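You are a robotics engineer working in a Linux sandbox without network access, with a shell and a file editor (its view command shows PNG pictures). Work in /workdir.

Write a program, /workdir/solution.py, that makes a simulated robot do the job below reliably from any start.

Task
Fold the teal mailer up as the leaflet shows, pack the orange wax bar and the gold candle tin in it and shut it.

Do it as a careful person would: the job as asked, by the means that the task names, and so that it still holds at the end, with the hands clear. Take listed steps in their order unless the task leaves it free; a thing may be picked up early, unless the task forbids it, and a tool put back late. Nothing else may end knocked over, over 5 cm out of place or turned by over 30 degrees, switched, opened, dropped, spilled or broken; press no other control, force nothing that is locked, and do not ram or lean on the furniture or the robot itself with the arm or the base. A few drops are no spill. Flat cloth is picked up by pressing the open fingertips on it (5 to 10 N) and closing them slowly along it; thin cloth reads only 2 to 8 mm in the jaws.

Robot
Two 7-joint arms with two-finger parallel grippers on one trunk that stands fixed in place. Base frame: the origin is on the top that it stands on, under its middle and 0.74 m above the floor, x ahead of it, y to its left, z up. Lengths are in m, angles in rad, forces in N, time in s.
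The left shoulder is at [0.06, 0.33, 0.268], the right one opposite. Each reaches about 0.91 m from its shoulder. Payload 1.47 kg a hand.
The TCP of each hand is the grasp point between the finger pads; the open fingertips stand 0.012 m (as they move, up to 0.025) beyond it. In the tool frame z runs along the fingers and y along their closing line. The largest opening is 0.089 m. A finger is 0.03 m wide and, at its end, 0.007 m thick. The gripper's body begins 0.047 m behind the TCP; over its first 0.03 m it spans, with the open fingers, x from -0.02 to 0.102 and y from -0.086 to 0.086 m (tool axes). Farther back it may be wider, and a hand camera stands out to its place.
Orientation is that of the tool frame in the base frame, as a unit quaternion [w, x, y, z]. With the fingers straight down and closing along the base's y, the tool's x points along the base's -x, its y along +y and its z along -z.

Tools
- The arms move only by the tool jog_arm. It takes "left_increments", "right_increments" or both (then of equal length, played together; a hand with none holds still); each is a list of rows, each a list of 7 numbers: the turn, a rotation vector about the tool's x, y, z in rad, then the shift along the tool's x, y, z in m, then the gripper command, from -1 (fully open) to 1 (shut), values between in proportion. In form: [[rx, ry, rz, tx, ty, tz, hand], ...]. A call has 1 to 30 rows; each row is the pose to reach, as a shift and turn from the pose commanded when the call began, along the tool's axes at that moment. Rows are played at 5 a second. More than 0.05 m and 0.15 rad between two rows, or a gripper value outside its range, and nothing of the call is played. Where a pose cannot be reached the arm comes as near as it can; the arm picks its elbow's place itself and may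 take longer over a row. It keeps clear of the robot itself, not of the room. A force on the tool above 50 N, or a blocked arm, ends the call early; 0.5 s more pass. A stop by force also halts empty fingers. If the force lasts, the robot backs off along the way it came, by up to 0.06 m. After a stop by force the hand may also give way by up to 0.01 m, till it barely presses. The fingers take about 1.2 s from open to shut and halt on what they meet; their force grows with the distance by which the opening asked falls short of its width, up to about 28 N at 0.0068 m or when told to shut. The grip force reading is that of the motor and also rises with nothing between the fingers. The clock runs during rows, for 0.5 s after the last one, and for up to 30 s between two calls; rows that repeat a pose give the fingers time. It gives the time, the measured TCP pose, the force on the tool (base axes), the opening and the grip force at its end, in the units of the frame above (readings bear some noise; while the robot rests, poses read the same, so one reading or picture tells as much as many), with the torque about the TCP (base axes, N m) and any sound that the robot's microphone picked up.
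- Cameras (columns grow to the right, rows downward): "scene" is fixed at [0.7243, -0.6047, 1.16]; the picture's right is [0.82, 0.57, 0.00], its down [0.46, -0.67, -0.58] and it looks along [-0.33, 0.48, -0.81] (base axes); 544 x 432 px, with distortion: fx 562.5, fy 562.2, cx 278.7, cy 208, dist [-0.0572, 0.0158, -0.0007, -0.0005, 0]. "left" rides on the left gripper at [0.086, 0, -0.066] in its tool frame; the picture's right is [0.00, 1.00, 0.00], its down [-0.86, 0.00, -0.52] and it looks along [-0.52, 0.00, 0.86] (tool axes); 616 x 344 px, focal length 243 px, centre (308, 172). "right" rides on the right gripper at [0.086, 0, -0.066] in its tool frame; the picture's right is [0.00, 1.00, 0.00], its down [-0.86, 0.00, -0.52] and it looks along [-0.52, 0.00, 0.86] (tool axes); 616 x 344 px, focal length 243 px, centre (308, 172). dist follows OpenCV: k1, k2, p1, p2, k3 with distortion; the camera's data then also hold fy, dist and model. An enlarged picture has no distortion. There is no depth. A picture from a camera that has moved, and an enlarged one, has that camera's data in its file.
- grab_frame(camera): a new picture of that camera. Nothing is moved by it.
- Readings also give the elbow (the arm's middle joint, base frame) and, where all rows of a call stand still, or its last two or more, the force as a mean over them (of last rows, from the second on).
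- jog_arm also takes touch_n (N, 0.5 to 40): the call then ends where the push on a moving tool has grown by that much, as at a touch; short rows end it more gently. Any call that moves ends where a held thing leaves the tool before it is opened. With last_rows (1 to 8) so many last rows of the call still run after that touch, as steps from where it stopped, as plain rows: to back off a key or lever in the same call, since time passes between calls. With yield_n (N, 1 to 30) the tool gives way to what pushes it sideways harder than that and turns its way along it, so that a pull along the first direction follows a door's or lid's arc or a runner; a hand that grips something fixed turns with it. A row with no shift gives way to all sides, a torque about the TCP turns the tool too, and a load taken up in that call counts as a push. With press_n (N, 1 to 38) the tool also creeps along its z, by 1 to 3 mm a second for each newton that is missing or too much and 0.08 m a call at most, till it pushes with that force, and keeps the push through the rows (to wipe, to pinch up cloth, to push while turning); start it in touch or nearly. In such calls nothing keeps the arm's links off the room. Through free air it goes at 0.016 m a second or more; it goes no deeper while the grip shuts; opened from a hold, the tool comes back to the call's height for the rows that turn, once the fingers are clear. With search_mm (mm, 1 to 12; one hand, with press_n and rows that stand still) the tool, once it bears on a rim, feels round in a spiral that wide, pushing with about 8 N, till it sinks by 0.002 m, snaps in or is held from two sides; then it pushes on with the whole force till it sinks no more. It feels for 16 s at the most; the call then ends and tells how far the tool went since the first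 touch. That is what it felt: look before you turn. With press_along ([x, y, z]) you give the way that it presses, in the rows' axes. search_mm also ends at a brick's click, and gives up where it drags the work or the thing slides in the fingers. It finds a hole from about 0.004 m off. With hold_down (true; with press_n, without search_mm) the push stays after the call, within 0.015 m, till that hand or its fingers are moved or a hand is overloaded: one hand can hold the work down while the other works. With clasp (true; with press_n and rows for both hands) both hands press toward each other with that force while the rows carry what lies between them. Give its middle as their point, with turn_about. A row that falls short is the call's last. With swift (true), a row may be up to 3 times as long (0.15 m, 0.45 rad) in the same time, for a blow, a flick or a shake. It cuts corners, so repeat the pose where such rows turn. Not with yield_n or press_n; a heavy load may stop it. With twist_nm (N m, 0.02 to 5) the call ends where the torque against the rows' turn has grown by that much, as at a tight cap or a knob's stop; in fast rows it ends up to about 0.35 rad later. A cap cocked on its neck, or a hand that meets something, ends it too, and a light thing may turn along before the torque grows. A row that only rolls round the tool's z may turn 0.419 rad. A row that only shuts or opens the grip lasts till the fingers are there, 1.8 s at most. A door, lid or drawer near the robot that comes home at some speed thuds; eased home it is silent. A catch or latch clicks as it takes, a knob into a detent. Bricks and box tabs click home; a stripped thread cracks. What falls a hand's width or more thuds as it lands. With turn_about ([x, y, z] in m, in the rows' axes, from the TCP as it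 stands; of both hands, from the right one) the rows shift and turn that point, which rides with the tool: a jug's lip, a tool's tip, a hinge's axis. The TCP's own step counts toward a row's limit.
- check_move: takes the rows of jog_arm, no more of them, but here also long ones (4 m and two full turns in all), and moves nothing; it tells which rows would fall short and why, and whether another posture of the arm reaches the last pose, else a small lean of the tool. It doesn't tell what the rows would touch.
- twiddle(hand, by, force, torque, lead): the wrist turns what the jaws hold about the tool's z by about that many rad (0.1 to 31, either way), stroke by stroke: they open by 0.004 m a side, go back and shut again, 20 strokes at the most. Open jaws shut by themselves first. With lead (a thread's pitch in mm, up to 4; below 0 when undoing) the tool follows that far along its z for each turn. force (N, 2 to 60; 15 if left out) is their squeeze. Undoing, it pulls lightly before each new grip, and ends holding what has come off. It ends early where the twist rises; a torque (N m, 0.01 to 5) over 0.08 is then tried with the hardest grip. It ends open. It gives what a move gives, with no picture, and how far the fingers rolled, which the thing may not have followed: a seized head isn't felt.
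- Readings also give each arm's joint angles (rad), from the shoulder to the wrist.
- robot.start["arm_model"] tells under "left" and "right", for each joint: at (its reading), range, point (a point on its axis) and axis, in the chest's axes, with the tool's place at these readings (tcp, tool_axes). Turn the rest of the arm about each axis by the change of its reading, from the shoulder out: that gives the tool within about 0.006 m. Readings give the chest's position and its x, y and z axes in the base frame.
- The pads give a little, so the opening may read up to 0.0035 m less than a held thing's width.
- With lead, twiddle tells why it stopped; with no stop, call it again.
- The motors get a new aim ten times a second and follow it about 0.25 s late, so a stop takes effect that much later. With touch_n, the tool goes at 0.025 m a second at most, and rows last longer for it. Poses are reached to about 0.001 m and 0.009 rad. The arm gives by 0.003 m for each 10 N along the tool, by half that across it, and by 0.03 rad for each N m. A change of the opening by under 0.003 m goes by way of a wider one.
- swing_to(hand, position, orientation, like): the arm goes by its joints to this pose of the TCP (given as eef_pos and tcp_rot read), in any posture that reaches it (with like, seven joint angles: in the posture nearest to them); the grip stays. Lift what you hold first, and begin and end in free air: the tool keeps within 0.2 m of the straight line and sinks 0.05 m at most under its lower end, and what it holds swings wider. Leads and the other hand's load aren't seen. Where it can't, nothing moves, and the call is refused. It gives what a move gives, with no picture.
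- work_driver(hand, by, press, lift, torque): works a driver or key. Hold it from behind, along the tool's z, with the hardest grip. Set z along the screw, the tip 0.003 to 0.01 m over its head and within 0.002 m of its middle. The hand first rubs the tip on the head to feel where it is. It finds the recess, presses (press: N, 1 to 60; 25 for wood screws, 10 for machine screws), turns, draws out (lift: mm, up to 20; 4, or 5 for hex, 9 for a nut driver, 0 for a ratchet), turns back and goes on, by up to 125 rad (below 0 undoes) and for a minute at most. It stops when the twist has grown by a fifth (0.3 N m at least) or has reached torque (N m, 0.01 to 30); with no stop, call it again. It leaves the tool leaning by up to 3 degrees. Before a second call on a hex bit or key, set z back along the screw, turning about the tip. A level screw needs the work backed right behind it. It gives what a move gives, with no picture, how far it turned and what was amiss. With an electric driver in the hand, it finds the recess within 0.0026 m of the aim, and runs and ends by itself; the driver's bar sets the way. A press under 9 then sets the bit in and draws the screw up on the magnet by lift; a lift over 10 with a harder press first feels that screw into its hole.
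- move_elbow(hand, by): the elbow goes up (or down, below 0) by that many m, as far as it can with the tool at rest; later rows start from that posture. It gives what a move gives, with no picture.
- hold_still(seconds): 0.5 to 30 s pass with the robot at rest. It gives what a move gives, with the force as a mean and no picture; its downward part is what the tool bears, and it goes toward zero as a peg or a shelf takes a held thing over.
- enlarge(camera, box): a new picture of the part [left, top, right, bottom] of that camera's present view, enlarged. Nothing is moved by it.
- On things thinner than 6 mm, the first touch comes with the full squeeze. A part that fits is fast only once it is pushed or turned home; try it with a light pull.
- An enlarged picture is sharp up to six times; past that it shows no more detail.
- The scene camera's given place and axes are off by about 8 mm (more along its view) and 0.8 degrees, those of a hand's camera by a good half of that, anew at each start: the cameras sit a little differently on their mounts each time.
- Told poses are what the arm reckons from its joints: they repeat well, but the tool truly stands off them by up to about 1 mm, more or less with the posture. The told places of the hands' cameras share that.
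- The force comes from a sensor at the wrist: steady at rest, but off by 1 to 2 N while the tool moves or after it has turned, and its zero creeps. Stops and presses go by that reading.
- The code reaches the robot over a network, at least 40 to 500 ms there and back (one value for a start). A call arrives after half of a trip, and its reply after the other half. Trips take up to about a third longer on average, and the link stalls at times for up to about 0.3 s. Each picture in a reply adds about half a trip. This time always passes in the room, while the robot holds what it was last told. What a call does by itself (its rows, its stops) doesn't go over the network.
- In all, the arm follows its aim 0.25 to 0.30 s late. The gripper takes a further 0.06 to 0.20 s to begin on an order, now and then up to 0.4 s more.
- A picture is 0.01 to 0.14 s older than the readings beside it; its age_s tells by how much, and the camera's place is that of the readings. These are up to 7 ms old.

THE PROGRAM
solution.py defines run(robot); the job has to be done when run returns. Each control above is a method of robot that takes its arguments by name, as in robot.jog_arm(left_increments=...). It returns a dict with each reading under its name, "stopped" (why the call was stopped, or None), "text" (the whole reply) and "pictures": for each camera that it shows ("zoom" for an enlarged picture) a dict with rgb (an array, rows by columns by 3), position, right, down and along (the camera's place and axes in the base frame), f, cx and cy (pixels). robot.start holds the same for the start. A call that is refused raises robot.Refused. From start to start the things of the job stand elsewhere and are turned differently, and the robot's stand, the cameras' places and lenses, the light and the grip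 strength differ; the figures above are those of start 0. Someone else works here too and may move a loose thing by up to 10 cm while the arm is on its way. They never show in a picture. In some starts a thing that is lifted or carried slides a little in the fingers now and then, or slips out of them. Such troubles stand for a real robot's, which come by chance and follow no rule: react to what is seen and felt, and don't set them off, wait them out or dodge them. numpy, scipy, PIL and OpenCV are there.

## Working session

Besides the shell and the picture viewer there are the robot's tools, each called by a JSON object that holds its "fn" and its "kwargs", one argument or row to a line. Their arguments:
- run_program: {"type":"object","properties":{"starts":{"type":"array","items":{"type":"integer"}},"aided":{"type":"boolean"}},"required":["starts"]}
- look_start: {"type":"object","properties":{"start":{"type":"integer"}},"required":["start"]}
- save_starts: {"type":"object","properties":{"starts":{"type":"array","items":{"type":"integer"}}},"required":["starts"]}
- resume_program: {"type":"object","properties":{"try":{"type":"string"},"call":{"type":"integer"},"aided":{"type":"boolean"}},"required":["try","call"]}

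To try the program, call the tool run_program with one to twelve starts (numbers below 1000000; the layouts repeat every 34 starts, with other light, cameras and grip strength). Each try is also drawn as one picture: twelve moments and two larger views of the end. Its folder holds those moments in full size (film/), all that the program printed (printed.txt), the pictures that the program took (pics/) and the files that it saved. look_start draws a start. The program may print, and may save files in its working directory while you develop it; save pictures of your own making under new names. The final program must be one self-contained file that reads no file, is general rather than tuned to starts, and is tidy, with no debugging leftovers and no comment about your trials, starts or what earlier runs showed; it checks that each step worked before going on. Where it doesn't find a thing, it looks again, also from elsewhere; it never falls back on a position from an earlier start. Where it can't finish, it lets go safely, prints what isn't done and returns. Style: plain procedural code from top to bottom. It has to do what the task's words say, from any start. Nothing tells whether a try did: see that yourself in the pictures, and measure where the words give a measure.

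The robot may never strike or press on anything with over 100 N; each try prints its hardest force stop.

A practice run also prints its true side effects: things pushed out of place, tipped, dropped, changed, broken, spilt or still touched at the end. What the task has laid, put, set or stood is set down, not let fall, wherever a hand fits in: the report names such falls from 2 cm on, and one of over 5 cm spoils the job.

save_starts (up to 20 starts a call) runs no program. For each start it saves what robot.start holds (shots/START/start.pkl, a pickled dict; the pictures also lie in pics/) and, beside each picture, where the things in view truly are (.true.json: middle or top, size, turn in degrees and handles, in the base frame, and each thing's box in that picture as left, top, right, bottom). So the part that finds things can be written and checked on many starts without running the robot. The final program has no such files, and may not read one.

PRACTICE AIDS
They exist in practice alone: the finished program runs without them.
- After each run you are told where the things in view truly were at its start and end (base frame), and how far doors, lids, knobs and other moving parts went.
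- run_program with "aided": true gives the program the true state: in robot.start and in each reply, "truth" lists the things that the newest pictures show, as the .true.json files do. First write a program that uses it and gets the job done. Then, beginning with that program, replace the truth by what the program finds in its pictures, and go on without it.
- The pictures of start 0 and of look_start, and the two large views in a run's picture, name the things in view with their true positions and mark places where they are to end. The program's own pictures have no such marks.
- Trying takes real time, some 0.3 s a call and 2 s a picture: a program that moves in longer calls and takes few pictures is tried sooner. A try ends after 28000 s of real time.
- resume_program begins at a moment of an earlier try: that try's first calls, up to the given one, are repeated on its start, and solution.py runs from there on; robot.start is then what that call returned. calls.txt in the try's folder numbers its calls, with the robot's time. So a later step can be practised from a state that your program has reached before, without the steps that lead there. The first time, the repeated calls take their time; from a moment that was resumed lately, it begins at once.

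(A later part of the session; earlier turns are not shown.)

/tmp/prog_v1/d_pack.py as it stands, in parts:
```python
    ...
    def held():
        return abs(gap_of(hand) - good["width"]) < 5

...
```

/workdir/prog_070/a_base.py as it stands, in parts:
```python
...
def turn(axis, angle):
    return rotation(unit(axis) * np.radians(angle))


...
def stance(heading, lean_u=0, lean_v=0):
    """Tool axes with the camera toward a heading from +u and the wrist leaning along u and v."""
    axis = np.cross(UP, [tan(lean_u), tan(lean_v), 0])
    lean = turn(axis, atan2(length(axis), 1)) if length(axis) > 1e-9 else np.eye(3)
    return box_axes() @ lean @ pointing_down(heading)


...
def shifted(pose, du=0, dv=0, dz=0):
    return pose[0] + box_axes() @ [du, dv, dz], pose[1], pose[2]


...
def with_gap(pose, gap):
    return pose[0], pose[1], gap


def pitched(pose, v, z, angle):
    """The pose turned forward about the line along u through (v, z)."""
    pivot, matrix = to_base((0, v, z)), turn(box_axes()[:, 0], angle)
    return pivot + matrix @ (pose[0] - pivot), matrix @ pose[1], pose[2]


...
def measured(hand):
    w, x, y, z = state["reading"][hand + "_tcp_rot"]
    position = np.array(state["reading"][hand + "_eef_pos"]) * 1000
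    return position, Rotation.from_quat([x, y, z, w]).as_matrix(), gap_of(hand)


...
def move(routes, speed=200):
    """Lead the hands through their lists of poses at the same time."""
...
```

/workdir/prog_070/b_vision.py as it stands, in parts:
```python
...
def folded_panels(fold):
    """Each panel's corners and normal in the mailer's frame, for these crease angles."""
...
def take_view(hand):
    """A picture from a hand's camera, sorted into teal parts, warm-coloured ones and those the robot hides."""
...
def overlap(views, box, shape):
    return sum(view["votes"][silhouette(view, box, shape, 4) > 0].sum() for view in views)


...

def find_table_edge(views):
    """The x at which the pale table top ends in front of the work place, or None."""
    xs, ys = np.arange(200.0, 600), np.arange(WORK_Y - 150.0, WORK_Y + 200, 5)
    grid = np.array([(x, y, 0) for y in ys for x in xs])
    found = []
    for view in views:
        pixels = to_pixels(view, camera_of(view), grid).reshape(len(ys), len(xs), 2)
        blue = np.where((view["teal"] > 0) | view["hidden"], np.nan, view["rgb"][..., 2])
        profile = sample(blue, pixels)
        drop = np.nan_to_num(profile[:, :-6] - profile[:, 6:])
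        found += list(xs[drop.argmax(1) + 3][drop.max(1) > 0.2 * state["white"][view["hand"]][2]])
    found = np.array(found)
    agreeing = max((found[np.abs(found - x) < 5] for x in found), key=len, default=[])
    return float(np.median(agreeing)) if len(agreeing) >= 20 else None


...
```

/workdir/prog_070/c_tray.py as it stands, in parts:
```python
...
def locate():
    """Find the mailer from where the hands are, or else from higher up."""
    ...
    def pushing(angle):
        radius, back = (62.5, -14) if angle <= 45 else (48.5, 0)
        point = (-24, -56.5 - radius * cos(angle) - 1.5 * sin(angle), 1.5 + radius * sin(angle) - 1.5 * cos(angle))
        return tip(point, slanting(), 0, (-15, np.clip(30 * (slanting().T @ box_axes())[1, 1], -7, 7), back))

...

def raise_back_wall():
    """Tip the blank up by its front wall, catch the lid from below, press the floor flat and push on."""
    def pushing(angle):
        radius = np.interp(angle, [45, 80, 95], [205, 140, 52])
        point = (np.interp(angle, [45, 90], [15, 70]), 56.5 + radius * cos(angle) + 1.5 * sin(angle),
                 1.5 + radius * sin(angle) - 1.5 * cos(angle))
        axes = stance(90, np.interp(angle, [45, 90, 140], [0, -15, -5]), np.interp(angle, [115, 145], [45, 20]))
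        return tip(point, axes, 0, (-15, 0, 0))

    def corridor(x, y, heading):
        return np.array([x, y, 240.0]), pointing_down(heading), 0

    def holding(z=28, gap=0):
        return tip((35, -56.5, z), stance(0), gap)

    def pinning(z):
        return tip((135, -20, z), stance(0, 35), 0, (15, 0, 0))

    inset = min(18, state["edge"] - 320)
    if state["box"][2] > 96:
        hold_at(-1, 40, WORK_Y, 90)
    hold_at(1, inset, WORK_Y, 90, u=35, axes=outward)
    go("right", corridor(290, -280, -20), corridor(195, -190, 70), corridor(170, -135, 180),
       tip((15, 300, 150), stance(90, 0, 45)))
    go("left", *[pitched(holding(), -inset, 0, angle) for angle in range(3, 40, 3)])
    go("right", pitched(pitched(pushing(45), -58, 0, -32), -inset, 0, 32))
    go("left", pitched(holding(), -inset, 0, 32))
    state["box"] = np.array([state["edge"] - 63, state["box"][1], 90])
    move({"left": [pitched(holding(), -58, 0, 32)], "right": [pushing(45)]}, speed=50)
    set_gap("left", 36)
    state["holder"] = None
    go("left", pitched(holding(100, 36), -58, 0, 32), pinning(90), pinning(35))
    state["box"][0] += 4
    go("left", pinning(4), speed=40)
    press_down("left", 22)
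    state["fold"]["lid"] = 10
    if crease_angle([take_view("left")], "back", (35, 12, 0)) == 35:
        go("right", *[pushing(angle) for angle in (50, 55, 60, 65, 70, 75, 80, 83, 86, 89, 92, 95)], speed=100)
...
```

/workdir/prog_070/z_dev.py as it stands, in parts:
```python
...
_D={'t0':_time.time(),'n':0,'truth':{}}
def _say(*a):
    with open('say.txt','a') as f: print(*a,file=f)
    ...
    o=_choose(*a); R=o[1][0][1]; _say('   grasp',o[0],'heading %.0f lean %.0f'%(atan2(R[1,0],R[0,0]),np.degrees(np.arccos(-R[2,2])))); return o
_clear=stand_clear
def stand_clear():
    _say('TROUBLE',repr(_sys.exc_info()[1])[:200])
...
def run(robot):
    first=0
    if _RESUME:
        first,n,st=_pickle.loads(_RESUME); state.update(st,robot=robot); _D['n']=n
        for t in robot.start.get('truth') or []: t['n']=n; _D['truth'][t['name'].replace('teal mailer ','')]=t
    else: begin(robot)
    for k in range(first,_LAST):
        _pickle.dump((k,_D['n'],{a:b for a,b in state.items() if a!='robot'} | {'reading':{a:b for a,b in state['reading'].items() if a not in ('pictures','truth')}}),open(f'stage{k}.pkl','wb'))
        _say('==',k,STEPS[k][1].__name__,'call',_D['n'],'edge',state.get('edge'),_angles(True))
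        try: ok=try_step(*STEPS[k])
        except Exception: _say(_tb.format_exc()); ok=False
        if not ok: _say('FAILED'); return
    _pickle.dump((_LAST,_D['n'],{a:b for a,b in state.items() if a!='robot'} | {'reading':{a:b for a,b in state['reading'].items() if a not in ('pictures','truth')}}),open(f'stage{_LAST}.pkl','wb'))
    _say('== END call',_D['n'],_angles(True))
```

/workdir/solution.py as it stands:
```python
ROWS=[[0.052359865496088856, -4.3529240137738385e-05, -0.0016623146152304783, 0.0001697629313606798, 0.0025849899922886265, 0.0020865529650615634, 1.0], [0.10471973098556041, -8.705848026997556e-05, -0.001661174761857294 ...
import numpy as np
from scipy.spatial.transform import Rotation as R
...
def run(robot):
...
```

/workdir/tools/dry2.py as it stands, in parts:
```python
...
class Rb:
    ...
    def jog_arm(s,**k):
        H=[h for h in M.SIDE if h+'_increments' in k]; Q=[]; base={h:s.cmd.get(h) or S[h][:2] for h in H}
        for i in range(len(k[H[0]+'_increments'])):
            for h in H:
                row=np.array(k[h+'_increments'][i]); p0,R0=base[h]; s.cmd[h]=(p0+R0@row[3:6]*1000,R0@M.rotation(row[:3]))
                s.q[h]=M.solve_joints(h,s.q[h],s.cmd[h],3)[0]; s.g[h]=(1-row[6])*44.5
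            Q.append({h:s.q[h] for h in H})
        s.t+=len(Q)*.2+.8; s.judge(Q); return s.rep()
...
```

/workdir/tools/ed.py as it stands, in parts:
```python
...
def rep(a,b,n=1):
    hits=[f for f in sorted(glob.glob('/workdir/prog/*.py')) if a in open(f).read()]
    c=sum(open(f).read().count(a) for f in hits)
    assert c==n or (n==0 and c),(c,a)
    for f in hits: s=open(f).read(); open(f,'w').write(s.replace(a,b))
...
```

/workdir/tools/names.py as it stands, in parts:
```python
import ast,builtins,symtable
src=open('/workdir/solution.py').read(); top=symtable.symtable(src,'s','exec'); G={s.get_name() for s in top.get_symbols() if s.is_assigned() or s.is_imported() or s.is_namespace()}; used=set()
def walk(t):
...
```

View /workdir/view/a.png

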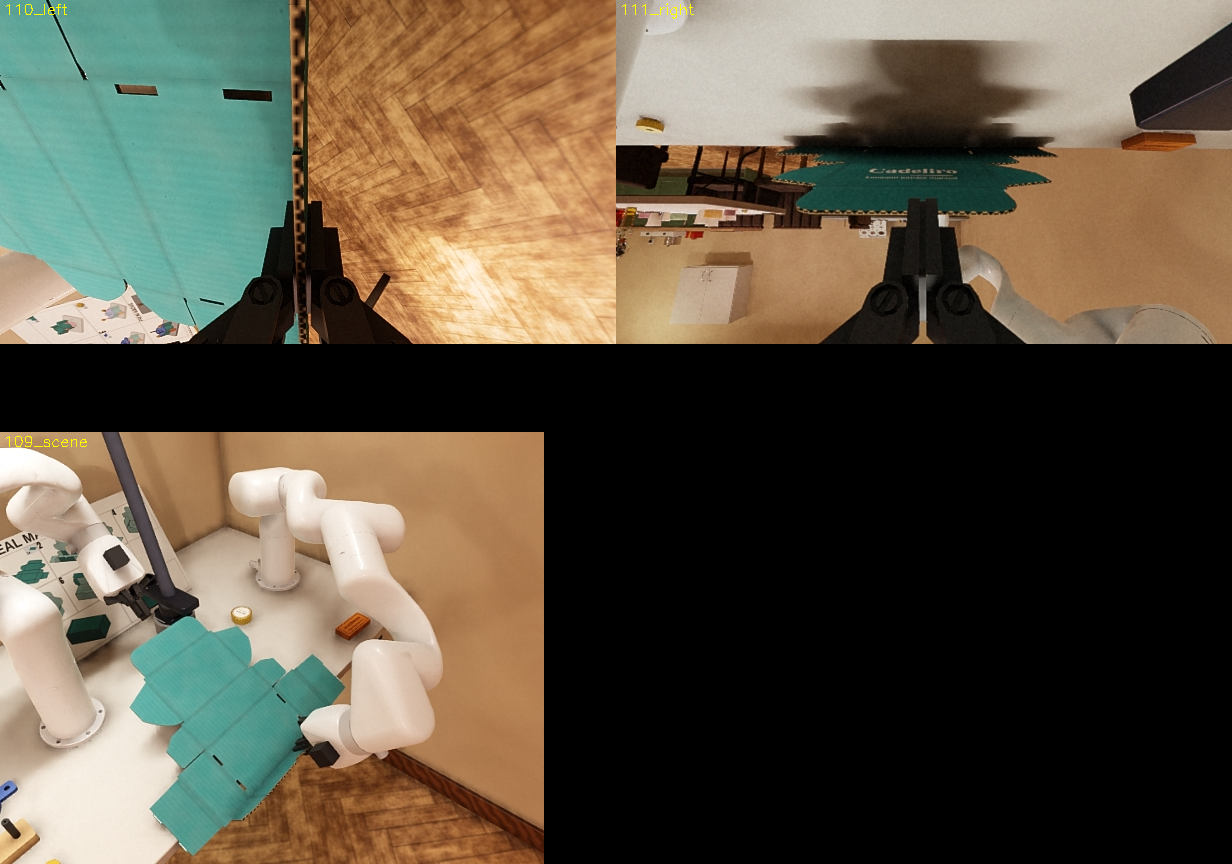

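```bash
cd /workdir && python - <<'E'
import json
L=[json.loads(l) for l in open('runs/071_start214/log.jsonl')]
rows=[l for l in L if l['n']==94][0]['args']['left_increments']
open('solution.py','w').write('ROWS='+repr(rows)+'''
import numpy as np
from scipy.spatial.transform import Rotation as R
def show(r,tag):
    T={t['name']:t for t in r.get('truth') or []}
    m=T.get('teal mailer')
    w,x,y,z=r['left_tcp_rot']; A=R.from_quat([x,y,z,w]).as_matrix()
    c=np.array(m['centre'])*1000; a=np.radians(m['tilt']); cr=c+56.5*np.array([np.cos(a),0,-np.sin(a)])
    print(tag,r['time_s'],m['tilt'],T.get('teal mailer front wall',{}).get('now'),np.round(A.T@(cr-np.array(r['left_eef_pos'])*1000),1),r['left_finger_gap'],r['left_gripper_force'],r['left_force'])
def run(robot):
    prev=np.zeros(7)
    for k,row in enumerate(ROWS):
        row=np.array(row); P=R.from_rotvec(prev[:3])
        inc=np.r_[(P.inv()*R.from_rotvec(row[:3])).as_rotvec(),P.inv().apply(row[3:6]-prev[3:6]),1]
        show(robot.jog_arm(left_increments=[inc.tolist()]),3*k+3); prev=row
    for k in range(10):
        show(robot.jog_arm(left_increments=[[0,0,0,0,0,0,1]]*8),'wait')
''')
E
```

```text
(no output)
```

{"fn": "resume_program", "kwargs": {
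  "try": "070_start214",
  "call": 86,
  "aided": true
}}

```text
start 214: the program ran to its end; ended at 158 s after 23 calls; force stops 0; side effects: post box front is still touched; picture: runs/074_start214/film.png
truly, at the start (base frame, m): teal mailer middle [0.263, -0.04, 0.002], turned 102.0 degrees; orange wax bar middle [0.346, 0.266, 0.009], turned 85.0 degrees; teal mailer inside top [0.259, -0.04, 0.003], turned 102.0 degrees; gold candle tin middle [0.101, 0.129, 0.01], turned -174.0 degrees; teal mailer front wall middle [0.349, -0.021, 0.002], turned to 0.0 degrees (shut 90.0, open 0.0); teal mailer left front ear middle [0.373, -0.139, 0.002], turned to -0.0 degrees (shut 90.0, open 0.0); teal mailer left outer wall middle [0.29, -0.167, 0.002], turned to 0.0 degrees (shut 90.0, open 0.0); teal mailer left wall top middle [0.297, -0.201, 0.002], turned to 0.0 degrees (shut 90.0, open 0.0); teal mailer right front ear middle [0.323, 0.096, 0.002], turned to -0.0 degrees (shut 90.0, open 0.0); teal mailer left inner wall middle [0.304, -0.234, 0.002], turned to 0.0 degrees (shut 90.0, open 0.0); teal mailer back wall middle [0.177, -0.058, 0.002], turned to -0.0 degrees (shut 90.0, open 0.0); teal mailer right outer wall middle [0.236, 0.088, 0.002], turned to -0.0 degrees (shut 90.0, open 0.0); teal mailer left back ear middle [0.203, -0.175, 0.002], turned to 0.0 degrees (shut 90.0, open 0.0); teal mailer right wall top middle [0.229, 0.122, 0.002], turned to 0.0 degrees (shut 90.0, open 0.0); teal mailer right back ear middle [0.154, 0.06, 0.002], turned to 0.0 degrees (shut 90.0, open 0.0); teal mailer right inner wall middle [0.222, 0.155, 0.002], turned to 0.0 degrees (shut 90.0, open 0.0)
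truly, at the end (base frame, m): teal mailer middle [0.388, -0.133, 0.011], turned 90.0 degrees; orange wax bar middle [0.346, 0.266, 0.009], turned 85.0 degrees; teal mailer inside top [0.386, -0.133, 0.014], turned 90.0 degrees; gold candle tin middle [0.101, 0.129, 0.01], turned -174.0 degrees; teal mailer front wall middle [0.456, -0.133, 0.006], turned to 82.8 degrees (shut 90.0, open 0.0); teal mailer tuck flap middle [0.166, -0.133, 0.141], turned to 0.0 degrees (shut 90.0, open 0.0); teal mailer right outer wall middle [0.389, -0.003, 0.011], turned to 0.1 degrees (shut 90.0, open 0.0); teal mailer right wall top middle [0.389, 0.032, 0.011], turned to -0.0 degrees (shut 90.0, open 0.0); teal mailer left front ear middle [0.456, -0.253, 0.004], turned to -1.1 degrees (shut 90.0, open 0.0); teal mailer back wall middle [0.313, -0.133, 0.056], turned to -1.3 degrees (shut 90.0, open 0.0); teal mailer right back ear middle [0.314, -0.013, 0.056], turned to 0.2 degrees (shut 90.0, open 0.0); teal mailer left outer wall middle [0.388, -0.263, 0.011], turned to 0.1 degrees (shut 90.0, open 0.0); teal mailer right inner wall middle [0.389, 0.066, 0.011], turned to -0.0 degrees (shut 90.0, open 0.0); teal mailer lid middle [0.238, -0.133, 0.1], turned to -0.4 degrees (shut 90.0, open 0.0); teal mailer right lid wing middle [0.238, -0.022, 0.1], turned to 0.2 degrees (shut 90.0, open 0.0); teal mailer left wall top middle [0.388, -0.298, 0.011], turned to -0.0 degrees (shut 90.0, open 0.0)
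truly, parts that move: teal mailer front wall turns from 90 (shut) to 0 (open) degrees: 0 at the start, 0 to 140.9 on the way, 82.8 at the end; teal mailer left front ear turns from 90 (shut) to 0 (open) degrees: -0 at the start, -12.3 to -0 on the way, -1.1 at the end; teal mailer left outer wall turns from 90 (shut) to 0 (open) degrees: 0 at the start, 0 to 0.1 on the way, 0.1 at the end; teal mailer left wall top turns from 90 (shut) to 0 (open) degrees: 0 at the start, 0 to 0 on the way, -0 at the end; teal mailer right front ear turns from 90 (shut) to 0 (open) degrees: -0 at the start, -12.3 to 0.1 on the way, -1.1 at the end; teal mailer left inner wall turns from 90 (shut) to 0 (open) degrees: 0 at the start, 0 to 0 on the way, -0 at the end; teal mailer back wall turns from 90 (shut) to 0 (open) degrees: -0 at the start, -1.5 to 0.1 on the way, -1.3 at the end; teal mailer right outer wall turns from 90 (shut) to 0 (open) degrees: -0 at the start, -0 to 0.3 on the way, 0.1 at the end
3 125.9 1 87.6 [-33.8  -0.1  50.3] 0.0029 21.3 [-0.3, 0.5, 1.5]
6 126.7 4 88.3 [-33.5   0.2  50. ] 0.0029 21.7 [0.7, -0.7, 2.1]
9 127.6 1 81.2 [-33.2   0.2  45.5] 0.0032 8.1 [-0.2, 0.4, 0.4]
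12 128.4 2 80.3 [-33.5   0.2  45.3] 0.0029 21.1 [0.7, 0.2, 1.8]
15 129.2 6 81.0 [-33.2  -0.7  45.2] 0.0029 21.2 [0.1, 1.1, 1.9]
18 130.0 11 82.5 [-33.9  -0.1  45.7] 0.0029 20.7 [0.0, -0.5, 1.1]
21 130.8 12 81.3 [-34.   -0.3  44.4] 0.0029 21.2 [-0.1, 0.8, 1.5]
24 131.6 16 81.9 [-33.5  -0.1  44.9] 0.0029 21.1 [0.0, -0.1, 1.5]
27 132.6 19 82.2 [-33.5  -0.3  45.7] 0.0029 21.1 [0.7, 0.5, 0.6]
30 133.3 23 82.5 [-33.9  -0.2  45.6] 0.0029 21.7 [0.6, 0.9, 1.4]
33 134.2 25 81.4 [-33.5  -0.1  45.9] 0.0029 21.0 [1.2, -0.7, 1.3]
36 135.0 29 82.9 [-33.1  -0.3  45.3] 0.0029 20.8 [0.3, 0.8, 1.0]
39 135.8 31 82.1 [-33.5  -0.2  45.2] 0.0029 21.2 [0.8, -0.2, 1.3]
wait 138.0 32 82.7 [-33.6  -0.3  45.8] 0.0029 21.0 [0.2, -0.2, 1.4]
wait 140.2 32 82.7 [-33.5  -0.2  45.8] 0.0029 20.5 [0.1, 0.1, 1.5]
wait 142.4 32 82.8 [-33.5  -0.4  45.9] 0.0029 21.2 [0.5, 0.1, 1.3]
wait 144.6 32 82.8 [-33.5  -0.5  45.9] 0.0029 21.6 [0.8, -0.1, 0.4]
wait 146.8 32 82.8 [-33.5  -0.5  45.8] 0.0029 20.8 [0.8, -0.2, 0.7]
wait 149.0 32 82.8 [-33.5  -0.5  45.9] 0.0029 20.9 [0.6, 0.2, 1.2]
wait 151.2 32 82.8 [-33.5  -0.5  45.9] 0.0029 20.8 [0.5, 0.4, 1.5]
wait 153.4 32 82.8 [-33.5  -0.5  45.9] 0.0029 21.3 [0.5, 0.6, 1.3]
wait 155.6 32 82.8 [-33.5  -0.5  45.8] 0.0029 21.0 [0.8, 0.3, 1.1]
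wait 157.8 32 82.8 [-33.5  -0.5  45.9] 0.0029 20.8 [0.7, -0.1, 0.4]
```

```bash
cd /workdir && python - <<'E'
import sys; sys.path.insert(0,'tools')
from ed import *
rep('''def find_table_edge(views):''','''def tilt_angle(view, inset):
    """How far the mailer is tipped forward over the line that lies `inset` before its middle."""
    def tipped(angle):
        matrix, pivot = turn([1, 0, 0], angle), np.array([0, -inset, 0])
        return [(pivot + (corners - pivot) @ matrix.T, matrix @ normal) for corners, normal in shape]

    shape = folded_panels(state["fold"])
    return max(range(55), key=lambda angle: overlap([view], state["box"], tipped(angle)))


def find_table_edge(views):''')
rep('''def raise_back_wall():
    """Tip the blank up by its front wall, catch the lid from below, press the floor flat and push on."""
''','''def tip_over_edge(inset):
    """Lever the blank up by its held front wall, which may slide in the fingers; gives the grip for a level blank."""
    grip = tip((35, -56.5, 28), stance(0))
    go("left", *[pitched(grip, -inset, 0, angle) for angle in range(3, 40, 3)])
    for _ in range(3):
        tilt = tilt_angle(take_view("right"), inset)
        if tilt >= 34:
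            return grip
        grip = shifted(grip, dz=-min(12, (56.5 - inset) * tan(38 - tilt)))
        go("left", pitched(grip, -inset, 0, 39), speed=30)
    go("left", *[pitched(tip((35, -56.5, 28), stance(0)), -inset, 0, angle) for angle in range(36, -1, -3)])
    raise RuntimeError("the blank did not tip up")


def raise_back_wall():
    """Tip the blank up by its front wall, catch the lid from below, press the floor flat and push on."""
''')
rep('''    def holding(z=28, gap=0):
        return tip((35, -56.5, z), stance(0), gap)

''','')
rep('''    go("left", *[pitched(holding(), -inset, 0, angle) for angle in range(3, 40, 3)])
''','''    grip = tip_over_edge(inset)
''')
rep('''    go("left", pitched(holding(), -inset, 0, 32))
    state["box"] = np.array([state["edge"] - 63, state["box"][1], 90])
    move({"left": [pitched(holding(), -58, 0, 32)], "right": [pushing(45)]}, speed=50)
''','''XXX''')
E
grep -n "XXX" -B8 -A8 prog/c_tray.py
```

```text
250-    inset = min(18, state["edge"] - 320)
251-    if state["box"][2] > 96:
252-        hold_at(-1, 40, WORK_Y, 90)
253-    hold_at(1, inset, WORK_Y, 90, u=35, axes=outward)
254-    go("right", corridor(290, -280, -20), corridor(195, -190, 70), corridor(170, -135, 180),
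255-       tip((15, 300, 150), stance(90, 0, 45)))
256-    grip = tip_over_edge(inset)
257-    go("right", pitched(pitched(pushing(45), -58, 0, -32), -inset, 0, 32))
258:XXX    set_gap("left", 36)
259-    state["holder"] = None
260-    go("left", pitched(holding(100, 36), -58, 0, 32), pinning(90), pinning(35))
261-    state["box"][0] += 4
262-    go("left", pinning(4), speed=40)
263-    press_down("left", 22)
264-    state["fold"]["lid"] = 10
265-    if crease_angle([take_view("left")], "back", (35, 12, 0)) == 35:
266-        go("right", *[pushing(angle) for angle in (50, 55, 60, 65, 70, 75, 80, 83, 86, 89, 92, 95)], speed=100)
```

```bash
cd /workdir && python - <<'E'
import sys,re; sys.path.insert(0,'tools')
from ed import *
s=open('prog/c_tray.py').read()
a=s.index('def tip_over_edge'); b=s.index('def raise_back_wall')
s=s[:a]+'''def wall_grip(z, gap=0):
    return tip((35, -56.5, z), stance(0), gap)


def tip_over_edge(inset):
    """Lever the blank up by its front wall, which may slide in the fingers; gives the height at which it is held."""
    z = 28
    go("left", *[pitched(wall_grip(z), -inset, 0, angle) for angle in range(3, 40, 3)])
    for _ in range(4):
        tilt = tilt_angle(take_view("right"), inset)
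        if tilt >= 34:
            return z
        z = max(4, z - (56.5 - inset) * tan(37 - tilt))
        go("left", pitched(wall_grip(z), -inset, 0, 39), speed=20)
    go("left", *[pitched(wall_grip(z), -inset, 0, angle) for angle in range(36, -1, -3)])
    raise RuntimeError("the blank did not tip up")


'''+s[b:]
open('prog/c_tray.py','w').write(s)
rep('    grip = tip_over_edge(inset)\n','    held = tip_over_edge(inset)\n')
rep('XXX','''    go("left", pitched(wall_grip(held), -inset, 0, 32))
    state["box"] = np.array([state["edge"] - 63, state["box"][1], 90])
    move({"left": [pitched(wall_grip(held), -58, 0, 32)], "right": [pushing(45)]}, speed=50)
''')
rep('pitched(holding(100, 36), -58, 0, 32)','pitched(wall_grip(100, 36), -58, 0, 32)')
d=open('prog/z_dev.py').read()
d=d.replace("_clear=stand_clear\n","""_tilt=tilt_angle
def tilt_angle(*a):
    o=_tilt(*a); _say('   TILT',o,'true',_D['truth'].get('teal mailer',{}).get('tilt')); return o
_clear=stand_clear
""")
open('prog/z_dev.py','w').write(d)
E
tools/mk 3 071_start214 2 && python - <<'E'
s=open('/workdir/solution.py').read()
s=s.replace("state.update(st,robot=robot); _D['n']=n\n","state.update(st,robot=robot); _D['n']=65; state['reading']=robot.start; state.update({h:with_gap(measured(h),80) for h in SIDE}); locate()\n")
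open('/workdir/solution.py','w').write(s)
E
```

```text
resume at call 72
```

{"fn": "resume_program", "kwargs": {
  "try": "070_start214",
  "call": 65,
  "aided": true
}}

```text
start 214: the program ran to its end; ended at 175 s after 55 calls; force stops 0; side effects: none; picture: runs/075_start214/film.png
truly, at the start (base frame, m): teal mailer middle [0.263, -0.04, 0.002], turned 102.0 degrees; orange wax bar middle [0.346, 0.266, 0.009], turned 85.0 degrees; teal mailer inside top [0.259, -0.04, 0.003], turned 102.0 degrees; gold candle tin middle [0.101, 0.129, 0.01], turned -174.0 degrees; teal mailer front wall middle [0.349, -0.021, 0.002], turned to 0.0 degrees (shut 90.0, open 0.0); teal mailer left front ear middle [0.373, -0.139, 0.002], turned to -0.0 degrees (shut 90.0, open 0.0); teal mailer left outer wall middle [0.29, -0.167, 0.002], turned to 0.0 degrees (shut 90.0, open 0.0); teal mailer left wall top middle [0.297, -0.201, 0.002], turned to 0.0 degrees (shut 90.0, open 0.0); teal mailer right front ear middle [0.323, 0.096, 0.002], turned to -0.0 degrees (shut 90.0, open 0.0); teal mailer left inner wall middle [0.304, -0.234, 0.002], turned to 0.0 degrees (shut 90.0, open 0.0); teal mailer back wall middle [0.177, -0.058, 0.002], turned to -0.0 degrees (shut 90.0, open 0.0); teal mailer right outer wall middle [0.236, 0.088, 0.002], turned to -0.0 degrees (shut 90.0, open 0.0); teal mailer left back ear middle [0.203, -0.175, 0.002], turned to 0.0 degrees (shut 90.0, open 0.0); teal mailer right wall top middle [0.229, 0.122, 0.002], turned to 0.0 degrees (shut 90.0, open 0.0); teal mailer right back ear middle [0.154, 0.06, 0.002], turned to 0.0 degrees (shut 90.0, open 0.0); teal mailer right inner wall middle [0.222, 0.155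, 0.002], turned to 0.0 degrees (shut 90.0, open 0.0)
truly, at the end (base frame, m): teal mailer middle [0.346, -0.132, 0.002], turned 92.0 degrees; orange wax bar middle [0.346, 0.266, 0.009], turned 85.0 degrees; teal mailer inside top [0.342, -0.132, 0.003], turned 92.0 degrees; gold candle tin middle [0.101, 0.129, 0.01], turned -174.0 degrees; teal mailer left lid wing middle [0.288, -0.244, 0.12], turned to 0.1 degrees (shut 90.0, open 0.0); teal mailer right front ear middle [0.403, -0.01, 0.031], turned to -1.1 degrees (shut 90.0, open 0.0); teal mailer left front ear middle [0.412, -0.25, 0.031], turned to -1.1 degrees (shut 90.0, open 0.0); teal mailer right lid wing middle [0.279, -0.024, 0.12], turned to -3.5 degrees (shut 90.0, open 0.0); teal mailer left wall top middle [0.352, -0.297, 0.002], turned to 0.0 degrees (shut 90.0, open 0.0); teal mailer left inner wall middle [0.353, -0.331, 0.002], turned to -0.0 degrees (shut 90.0, open 0.0); teal mailer right wall top middle [0.341, 0.033, 0.002], turned to 0.5 degrees (shut 90.0, open 0.0); teal mailer right inner wall middle [0.34, 0.067, 0.002], turned to -0.0 degrees (shut 90.0, open 0.0); teal mailer left outer wall middle [0.351, -0.262, 0.002], turned to 0.0 degrees (shut 90.0, open 0.0); teal mailer right outer wall middle [0.342, -0.002, 0.002], turned to 0.0 degrees (shut 90.0, open 0.0); teal mailer left back ear middle [0.287, -0.253, 0.031], turned to -12.6 degrees (shut 90.0, open 0.0); teal mailer right back ear middle [0.279, -0.015, 0.031], turned to -12.6 degrees (shut 90.0, open 0.0)
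truly, parts that move: teal mailer front wall turns from 90 (shut) to 0 (open) degrees: 0 at the start, 0 to 140.9 on the way, 82.1 at the end; teal mailer left front ear turns from 90 (shut) to 0 (open) degrees: -0 at the start, -12.3 to -0 on the way, -1.1 at the end; teal mailer left outer wall turns from 90 (shut) to 0 (open) degrees: 0 at the start, 0 to 0.7 on the way, 0 at the end; teal mailer left wall top turns from 90 (shut) to 0 (open) degrees: 0 at the start, 0 to 0 on the way, 0 at the end; teal mailer right front ear turns from 90 (shut) to 0 (open) degrees: -0 at the start, -12.3 to 0.1 on the way, -1.1 at the end; teal mailer left inner wall turns from 90 (shut) to 0 (open) degrees: 0 at the start, 0 to 0 on the way, -0 at the end; teal mailer back wall turns from 90 (shut) to 0 (open) degrees: -0 at the start, -1.6 to 148.4 on the way, 86.8 at the end; teal mailer right outer wall turns from 90 (shut) to 0 (open) degrees: -0 at the start, -0 to 2.4 on the way, 0 at the end
```

```bash
cd /workdir && grep -v '|  $' runs/075_start214/say.txt | cut -c1-170
```

```text
67   fit 0.95 (326.1 -134.2 98.3) d(1 3 -1) err(0.1 -1.2 0.3) fe+=0 fe-=1
== 2 raise_back_wall call 67 edge 402.0 F=83 M(326 -133 2 98 0) bar(346 266 9 85 0) tin(101 129 10 -174 0)
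70   fit 0.95 (326.2 -133.6 98.2) d(0 1 -0) err(0.2 -0.6 0.2) fe-=-2
72 103s hold_front R g2.9 | F=90 
73 105s slide_to L R g2.9 | M(361 -136 2 91 0) 
76   fit 0.83 (359.8 -136.5 90.3) d(-2 -1 0) err(-1.2 -0.5 0.3) fe+=-0
77 108s let_go R | F=83 
81   fit 0.88 (361.1 -137.2 90.6) d(1 -1 0) err(0.1 -1.2 -0.4) front=84 fe+=-1
83 114s hold_front L g2.9 | F=90 
84 115s slide_to L g2.9 R | M(384 -133 2 90 0) 
86   fit 0.85 (383.7 -134.3 90.5) d(-0 1 0) err(-0.3 -1.3 0.5) fe-=-0
89 128s tip_over_edg L g2.9 | F=78 B=-2 M(387 -132 10 90 27) 
   TILT 26 true 27
91 130s tip_over_edg L g2.9 | F=90 M(389 -132 13 90 39) 
   TILT 38 true 39
94 132s raise_back_w L g2.9 | M(388 -133 11 90 32) 
95 134s raise_back_w L g2.9 R | F=88 B=1 M(348 -133 31 90 30) 
96 136s raise_back_w L | F=82 
98 141s raise_back_w L e(-2 0 5) Fl(-0 3 11) | B=20 o+=2 lid=13 tk=4 M(344 -133 16 91 10) 
99 142s press_down L e(-3 -0 5) Fl(-2 2 11) | B=31 M(342 -133 8 91 4) 
100 142s press_down L e(-4 -2 9) Fl(-3 3 18) | B=35 M(342 -133 6 91 2) 
   check back 35 (0 -661 -974)
103 146s raise_back_w Fl(-2 3 20) R | B=94 o+=-0 lid=4 tk=1 M(342 -133 2 91 0) 
104 149s raise_back_w Fl(-1 2 20) R | B=134 lid=1 w+=-4 M(344 -133 2 91 0) 
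105 150s overfold Fl(-1 2 20) R e(-0 3 1) Fr(-1 7 8) | B=139 be-=-4 be+=-5 
106 151s overfold Fl(-1 0 19) R e(0 4 4) Fr(-4 10 17) | B=143 be-=-11 be+=-12 M(346 -132 2 92 0) 
107 152s overfold Fl(-1 0 19) R e(0 3 5) Fr(-4 11 17) | B=146 be-=-18 be+=-18 
108 158s overfold hold_still  | B=148 be-=-28 be+=-28 w+=-8 
109 160s raise_back_w Fl(-0 0 19) R | B=123 be-=-13 be+=-13 w+=-4 
111 164s raise_back_w L R | B=87 
   check back 85 (0 -538 -1226 -1367 -1351)
120   fit 0.82 (345.6 -133.0 92.0) d(3 1 2) err(-0.4 -1.0 0.0) front=90 fe+=0 lid=-1 back=87
== END call 120 F=82 B=87 be-=-13 be+=-13 w+=-4 M(346 -132 2 92 0) bar(346 266 9 85 0) tin(101 129 10 -174 0)
```

```bash
cd /workdir && grep -l -E "STOP .*(left the|leaves|slip|lost)" runs/*/say.txt | tr '\n' ' '; echo; cat runs/*/say.txt | grep -oE "STOP [^0-9]*[0-9]*[^0-9]{0,50}" | sed -E 's/[0-9]+/N/g' | sort | uniq -c | sort -rn | head; echo; grep -c set_right runs/0[56]*/say.txt | grep -v ':0' | tr '\n' ' '; echo; for d in runs/0{59,60,61,65,69}*; do echo -n "${d#runs/}:$(grep -c '   grasp' $d/say.txt) "; done; echo; for d in runs/067* runs/070*; do echo -n "${d#runs/}:$(grep -c check_move $d/calls.txt) "; done
```

```text
runs/052_start1/say.txt runs/053_start1/say.txt runs/054_start1/say.txt runs/055_start1/say.txt runs/056_start14/say.txt runs/058_start13/say.txt runs/058_start17/say.txt runs/058_start19/say.txt runs/058_start22/say.txt runs/058_start24/say.txt runs/058_start28/say.txt runs/058_start3/say.txt runs/058_start33/say.txt runs/058_start7/say.txt runs/060_start0/say.txt runs/060_start15/say.txt runs/060_start2/say.txt runs/060_start4/say.txt runs/060_start7/say.txt runs/060_start8/say.txt runs/060_start9/say.txt runs/062_start23/say.txt runs/062_start25/say.txt runs/065_start27/say.txt runs/065_start30/say.txt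 runs/065_start31/say.txt runs/065_start32/say.txt runs/065_start39/say.txt runs/065_start44/say.txt runs/065_start45/say.txt runs/065_start46/say.txt runs/065_start50/say.txt runs/065_start54/say.txt runs/065_start55/say.txt runs/065_start60/say.txt runs/069_start115/say.txt runs/069_start116/say.txt runs/069_start117/say.txt runs/069_start119/say.txt runs/069_start121/say.txt runs/069_start124/say.txt runs/069_start125/say.txt runs/069_start126/say.txt runs/069_start127/say.txt runs/069_start130/say.txt runs/069_start131/say.txt 
    151 STOP stopped in row N (right hand): the force on the tool changed by as
    110 STOP stopped in row N (left hand): the force on the tool changed by as 
     48 STOP stopped in row N (left hand): the held thing left the tool; the co
      1 STOP stopped in row N (right hand): the held thing left the tool; the c

runs/060_start23/say.txt:2 runs/065_start32/say.txt:4 runs/065_start45/say.txt:4 runs/069_start119/say.txt:4 runs/069_start126/say.txt:4 
059_start10:1 059_start11:1 059_start15:0 059_start23:0 059_start29:1 059_start5:1 059_start6:1 059_start7:1 060_start0:2 060_start15:2 060_start2:2 060_start23:2 060_start4:2 060_start7:2 060_start8:2 060_start9:3 061_start10:0 061_start12:0 061_start16:0 061_start20:0 061_start21:0 061_start23:0 061_start25:0 061_start26:0 061_start45:0 061_start5:0 065_start27:2 065_start30:2 065_start31:2 065_start32:2 065_start39:2 065_start44:2 065_start45:2 065_start46:2 065_start50:3 065_start54:2 065_start55:2 065_start60:2 069_start115:3 069_start116:2 069_start117:2 069_start119:2 069_start121:2 069_start124:2 069_start125:2 069_start126:2 069_start127:2 069_start130:2 069_start131:2 069_start18:0 
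067_start101:2 067_start102:2 067_start103:2 067_start104:2 067_start105:2 067_start106:4 067_start108:2 067_start109:3 067_start110:2 067_start111:2 070_start214:0 070_start215:2 070_start216:3 070_start217:2 070_start218:3 070_start219:2 070_start220:2 070_start221:2 070_start222:0 070_start223:2 070_start224:3 070_start225:2 
```

```bash
cd /workdir && cat runs/0[56]*/say.txt | grep "left the tool" | awk '{print $3}' | sort | uniq -c; grep -H "left the tool" runs/0[56]*/say.txt | grep -v shut_lid | cut -c1-150 | head -8; tools/mk 12
```

```text
      2 put_in
     47 shut_lid
runs/058_start28/say.txt:216 412s put_in R e(64 32 -1) | bar(215 207 9 -24 0) !!['STOP stopped in row 8 (right hand): the held thing left the tool; th
runs/065_start50/say.txt:264 460s put_in L | tin(296 89 10 163 0) !!['STOP stopped in row 6 (left hand): the held thing left the tool; the comman']
```

{"fn": "run_program", "kwargs": {
  "starts": [226,227,228,229,230,231,232,233,234,235,236,237],
  "aided": true
}}

```text
start 226: the program ran to its end; ended at 598 s after 341 calls; force stops 1, the hardest at 50 N; side effects: none; picture: runs/076_start226/film.png
truly, at the start (base frame, m): teal mailer middle [0.209, -0.142, 0.002], turned 77.0 degrees; orange wax bar middle [0.145, 0.141, 0.009], turned -72.0 degrees; teal mailer inside top [0.205, -0.141, 0.003], turned 77.0 degrees; gold candle tin middle [0.324, 0.323, 0.01], turned -133.0 degrees; teal mailer front wall middle [0.295, -0.161, 0.002], turned to 0.0 degrees (shut 90.0, open 0.0); teal mailer right front ear middle [0.32, -0.044, 0.002], turned to -0.0 degrees (shut 90.0, open 0.0); teal mailer right outer wall middle [0.238, -0.015, 0.002], turned to -0.0 degrees (shut 90.0, open 0.0); teal mailer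 left front ear middle [0.267, -0.278, 0.002], turned to -0.0 degrees (shut 90.0, open 0.0); teal mailer right wall top middle [0.245, 0.019, 0.002], turned to 0.0 degrees (shut 90.0, open 0.0); teal mailer right inner wall middle [0.253, 0.052, 0.002], turned to 0.0 degrees (shut 90.0, open 0.0); teal mailer left outer wall middle [0.181, -0.269, 0.002], turned to 0.0 degrees (shut 90.0, open 0.0); teal mailer back wall middle [0.123, -0.123, 0.002], turned to -0.0 degrees (shut 90.0, open 0.0); teal mailer right back ear middle [0.151, -0.006, 0.002], turned to 0.0 degrees (shut 90.0, open 0.0); teal mailer left wall top middle [0.173, -0.303, 0.002], turned to 0.0 degrees (shut 90.0, open 0.0); teal mailer left inner wall middle [0.165, -0.336, 0.002], turned to 0.0 degrees (shut 90.0, open 0.0); teal mailer left back ear middle [0.098, -0.24, 0.002], turned to 0.0 degrees (shut 90.0, open 0.0)
truly, at the end (base frame, m): teal mailer right wall top middle [0.336, 0.06, 0.064], turned to 92.5 degrees (shut 90.0, open 0.0); teal mailer left wall top middle [0.33, -0.13, 0.064], turned to 92.6 degrees (shut 90.0, open 0.0); teal mailer right outer wall middle [0.336, 0.064, 0.033], turned to 89.6 degrees (shut 90.0, open 0.0); teal mailer right lid wing middle [0.335, 0.053, 0.039], turned to 89.0 degrees (shut 90.0, open 0.0); teal mailer right inner wall middle [0.336, 0.057, 0.033], turned to 86.9 degrees (shut 90.0, open 0.0); teal mailer left outer wall middle [0.33, -0.133, 0.033], turned to 89.6 degrees (shut 90.0, open 0.0); teal mailer left lid wing middle [0.329, -0.122, 0.039], turned to 89.0 degrees (shut 90.0, open 0.0); teal mailer left inner wall middle [0.33, -0.126, 0.033], turned to 86.8 degrees (shut 90.0, open 0.0); teal mailer lid middle [0.333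, -0.035, 0.062], turned to 91.2 degrees (shut 90.0, open 0.0); teal mailer front wall middle [0.39, -0.037, 0.033], turned to 89.1 degrees (shut 90.0, open 0.0); teal mailer tuck flap middle [0.387, -0.036, 0.032], turned to 88.4 degrees (shut 90.0, open 0.0); teal mailer back wall middle [0.277, -0.033, 0.033], turned to 91.2 degrees (shut 90.0, open 0.0); thumb nut middle [0.293, -0.515, 0.008], turned -90.0 degrees; vent pipe middle [0.208, -0.522, 0.039], turned -90.0 degrees; pipe rack middle [0.208, -0.55, 0.01], turned 90.0 degrees; vent pipe middle [0.208, -0.578, 0.039], turned -90.0 degrees
truly, parts that move: teal mailer front wall turns from 90 (shut) to 0 (open) degrees: 0 at the start, 0 to 138.3 on the way, 89.1 at the end; teal mailer right front ear turns from 90 (shut) to 0 (open) degrees: -0 at the start, -7 to 147.4 on the way, 89.5 at the end; teal mailer right outer wall turns from 90 (shut) to 0 (open) degrees: -0 at the start, -0 to 90.4 on the way, 89.6 at the end; teal mailer left front ear turns from 90 (shut) to 0 (open) degrees: -0 at the start, -7 to 143.9 on the way, 89.5 at the end; teal mailer right wall top turns from 90 (shut) to 0 (open) degrees: 0 at the start, 0 to 98.5 on the way, 92.5 at the end; teal mailer right inner wall turns from 90 (shut) to 0 (open) degrees: 0 at the start, 0 to 108.9 on the way, 86.9 at the end; teal mailer left outer wall turns from 90 (shut) to 0 (open) degrees: 0 at the start, 0 to 90.3 on the way, 89.6 at the end; teal mailer back wall turns from 90 (shut) to 0 (open) degrees: -0 at the start, -1.3 to 148.5 on the way, 91.2 at the end
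Trouble in raising the front wall: a move ended early: stopped in row 5 (left hand): the force on the tool passed its limit at 50 N (the readings are from after the stop); the commanded pose is now the measured one

start 227: the program ran to its end; ended at 633 s after 313 calls; force stops 0; side effects: none; picture: runs/076_start227/film.png
truly, at the start (base frame, m): teal mailer middle [0.233, -0.142, 0.002], turned 118.0 degrees; orange wax bar middle [0.233, 0.194, 0.009], turned -3.0 degrees; teal mailer inside top [0.23, -0.144, 0.003], turned 118.0 degrees; gold candle tin middle [0.283, 0.277, 0.01], turned 53.0 degrees; teal mailer left front ear middle [0.366, -0.208, 0.002], turned to -0.0 degrees (shut 90.0, open 0.0); teal mailer front wall middle [0.311, -0.101, 0.002], turned to 0.0 degrees (shut 90.0, open 0.0); teal mailer left outer wall middle [0.294, -0.257, 0.002], turned to 0.0 degrees (shut 90.0, open 0.0); teal mailer left wall top middle [0.31, -0.288, 0.002], turned to 0.0 degrees (shut 90.0, open 0.0); teal mailer right front ear middle [0.254, 0.004, 0.002], turned to -0.0 degrees (shut 90.0, open 0.0); teal mailer left inner wall middle [0.326, -0.319, 0.002], turned to 0.0 degrees (shut 90.0, open 0.0); teal mailer left back ear middle [0.212, -0.289, 0.002], turned to 0.0 degrees (shut 90.0, open 0.0); teal mailer back wall middle [0.155, -0.183, 0.002], turned to -0.0 degrees (shut 90.0, open 0.0); teal mailer right outer wall middle [0.173, -0.027, 0.002], turned to -0.0 degrees (shut 90.0, open 0.0); teal mailer right wall top middle [0.156, 0.004, 0.002], turned to 0.0 degrees (shut 90.0, open 0.0); teal mailer right inner wall middle [0.14, 0.034, 0.002], turned to 0.0 degrees (shut 90.0, open 0.0); teal mailer right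 back ear middle [0.101, -0.076, 0.002], turned to 0.0 degrees (shut 90.0, open 0.0)
truly, at the end (base frame, m): teal mailer right wall top middle [0.344, 0.058, 0.064], turned to 92.5 degrees (shut 90.0, open 0.0); teal mailer left wall top middle [0.34, -0.132, 0.064], turned to 92.6 degrees (shut 90.0, open 0.0); teal mailer right outer wall middle [0.344, 0.062, 0.033], turned to 89.6 degrees (shut 90.0, open 0.0); teal mailer right lid wing middle [0.343, 0.05, 0.039], turned to 90.3 degrees (shut 90.0, open 0.0); teal mailer right inner wall middle [0.344, 0.054, 0.033], turned to 86.8 degrees (shut 90.0, open 0.0); teal mailer left outer wall middle [0.34, -0.135, 0.033], turned to 89.6 degrees (shut 90.0, open 0.0); teal mailer left lid wing middle [0.339, -0.124, 0.039], turned to 89.0 degrees (shut 90.0, open 0.0); teal mailer left inner wall middle [0.34, -0.128, 0.033], turned to 86.7 degrees (shut 90.0, open 0.0); teal mailer lid middle [0.342, -0.037, 0.062], turned to 91.2 degrees (shut 90.0, open 0.0); teal mailer front wall middle [0.399, -0.038, 0.033], turned to 89.1 degrees (shut 90.0, open 0.0); teal mailer back wall middle [0.286, -0.036, 0.033], turned to 91.2 degrees (shut 90.0, open 0.0); thumb nut middle [0.293, -0.515, 0.008], turned -90.0 degrees; vent pipe middle [0.208, -0.522, 0.039], turned -90.0 degrees; pipe rack middle [0.208, -0.55, 0.01], turned 90.0 degrees; vent pipe middle [0.208, -0.578, 0.039], turned -90.0 degrees
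truly, parts that move: teal mailer left front ear turns from 90 (shut) to 0 (open) degrees: -0 at the start, -11.9 to 148.9 on the way, 89.5 at the end; teal mailer front wall turns from 90 (shut) to 0 (open) degrees: 0 at the start, 0 to 140.6 on the way, 89.1 at the end; teal mailer left outer wall turns from 90 (shut) to 0 (open) degrees: 0 at the start, 0 to 90.3 on the way, 89.6 at the end; teal mailer left wall top turns from 90 (shut) to 0 (open) degrees: 0 at the start, 0 to 97.1 on the way, 92.6 at the end; teal mailer right front ear turns from 90 (shut) to 0 (open) degrees: -0 at the start, -11.9 to 149.6 on the way, 89.5 at the end; teal mailer left inner wall turns from 90 (shut) to 0 (open) degrees: 0 at the start, 0 to 108.6 on the way, 86.7 at the end; teal mailer left back ear turns from 90 (shut) to 0 (open) degrees: 0 at the start, -31.8 to 144.9 on the way, 89.5 at the end; teal mailer back wall turns from 90 (shut) to 0 (open) degrees: -0 at the start, -1.4 to 149.1 on the way, 91.2 at the end

start 228: the program ran to its end; ended at 646 s after 336 calls; force stops 0; side effects: none; picture: runs/076_start228/film.png
truly, at the start (base frame, m): teal mailer middle [0.213, -0.022, 0.002], turned 66.0 degrees; orange wax bar middle [0.218, 0.345, 0.009], turned 177.0 degrees; teal mailer inside top [0.21, -0.02, 0.003], turned 66.0 degrees; gold candle tin middle [0.204, 0.224, 0.01], turned 43.0 degrees; teal mailer right front ear middle [0.341, 0.054, 0.002], turned to -0.0 degrees (shut 90.0, open 0.0); teal mailer front wall middle [0.294, -0.057, 0.002], turned to 0.0 degrees (shut 90.0, open 0.0); teal mailer right outer wall middle [0.265, 0.097, 0.002], turned to -0.0 degrees (shut 90.0, open 0.0); teal mailer right wall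 top middle [0.279, 0.129, 0.002], turned to 0.0 degrees (shut 90.0, open 0.0); teal mailer right inner wall middle [0.293, 0.161, 0.002], turned to 0.0 degrees (shut 90.0, open 0.0); teal mailer left front ear middle [0.245, -0.166, 0.002], turned to -0.0 degrees (shut 90.0, open 0.0); teal mailer right back ear middle [0.182, 0.123, 0.002], turned to 0.0 degrees (shut 90.0, open 0.0); teal mailer left outer wall middle [0.161, -0.141, 0.002], turned to 0.0 degrees (shut 90.0, open 0.0); teal mailer back wall middle [0.133, 0.013, 0.002], turned to -0.0 degrees (shut 90.0, open 0.0); teal mailer left wall top middle [0.148, -0.173, 0.002], turned to 0.0 degrees (shut 90.0, open 0.0)
truly, at the end (base frame, m): teal mailer right wall top middle [0.307, 0.057, 0.064], turned to 92.5 degrees (shut 90.0, open 0.0); teal mailer left wall top middle [0.295, -0.133, 0.064], turned to 92.5 degrees (shut 90.0, open 0.0); teal mailer right outer wall middle [0.307, 0.06, 0.033], turned to 89.6 degrees (shut 90.0, open 0.0); teal mailer right lid wing middle [0.306, 0.049, 0.039], turned to 89.0 degrees (shut 90.0, open 0.0); teal mailer left outer wall middle [0.295, -0.137, 0.033], turned to 89.6 degrees (shut 90.0, open 0.0); teal mailer right inner wall middle [0.307, 0.053, 0.033], turned to 86.8 degrees (shut 90.0, open 0.0); teal mailer left lid wing middle [0.295, -0.124, 0.039], turned to 91.6 degrees (shut 90.0, open 0.0); teal mailer left inner wall middle [0.295, -0.129, 0.033], turned to 86.9 degrees (shut 90.0, open 0.0); teal mailer lid middle [0.301, -0.038, 0.062], turned to 91.2 degrees (shut 90.0, open 0.0); teal mailer front wall middle [0.358, -0.042, 0.033], turned to 89.1 degrees (shut 90.0, open 0.0); teal mailer tuck flap middle [0.355, -0.042, 0.032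], turned to 88.4 degrees (shut 90.0, open 0.0); teal mailer back wall middle [0.245, -0.035, 0.033], turned to 91.2 degrees (shut 90.0, open 0.0); thumb nut middle [0.243, -0.465, 0.008], turned -90.0 degrees; vent pipe middle [0.158, -0.472, 0.039], turned -90.0 degrees; pipe rack middle [0.158, -0.5, 0.01], turned 90.0 degrees; vent pipe middle [0.158, -0.528, 0.039], turned -90.0 degrees
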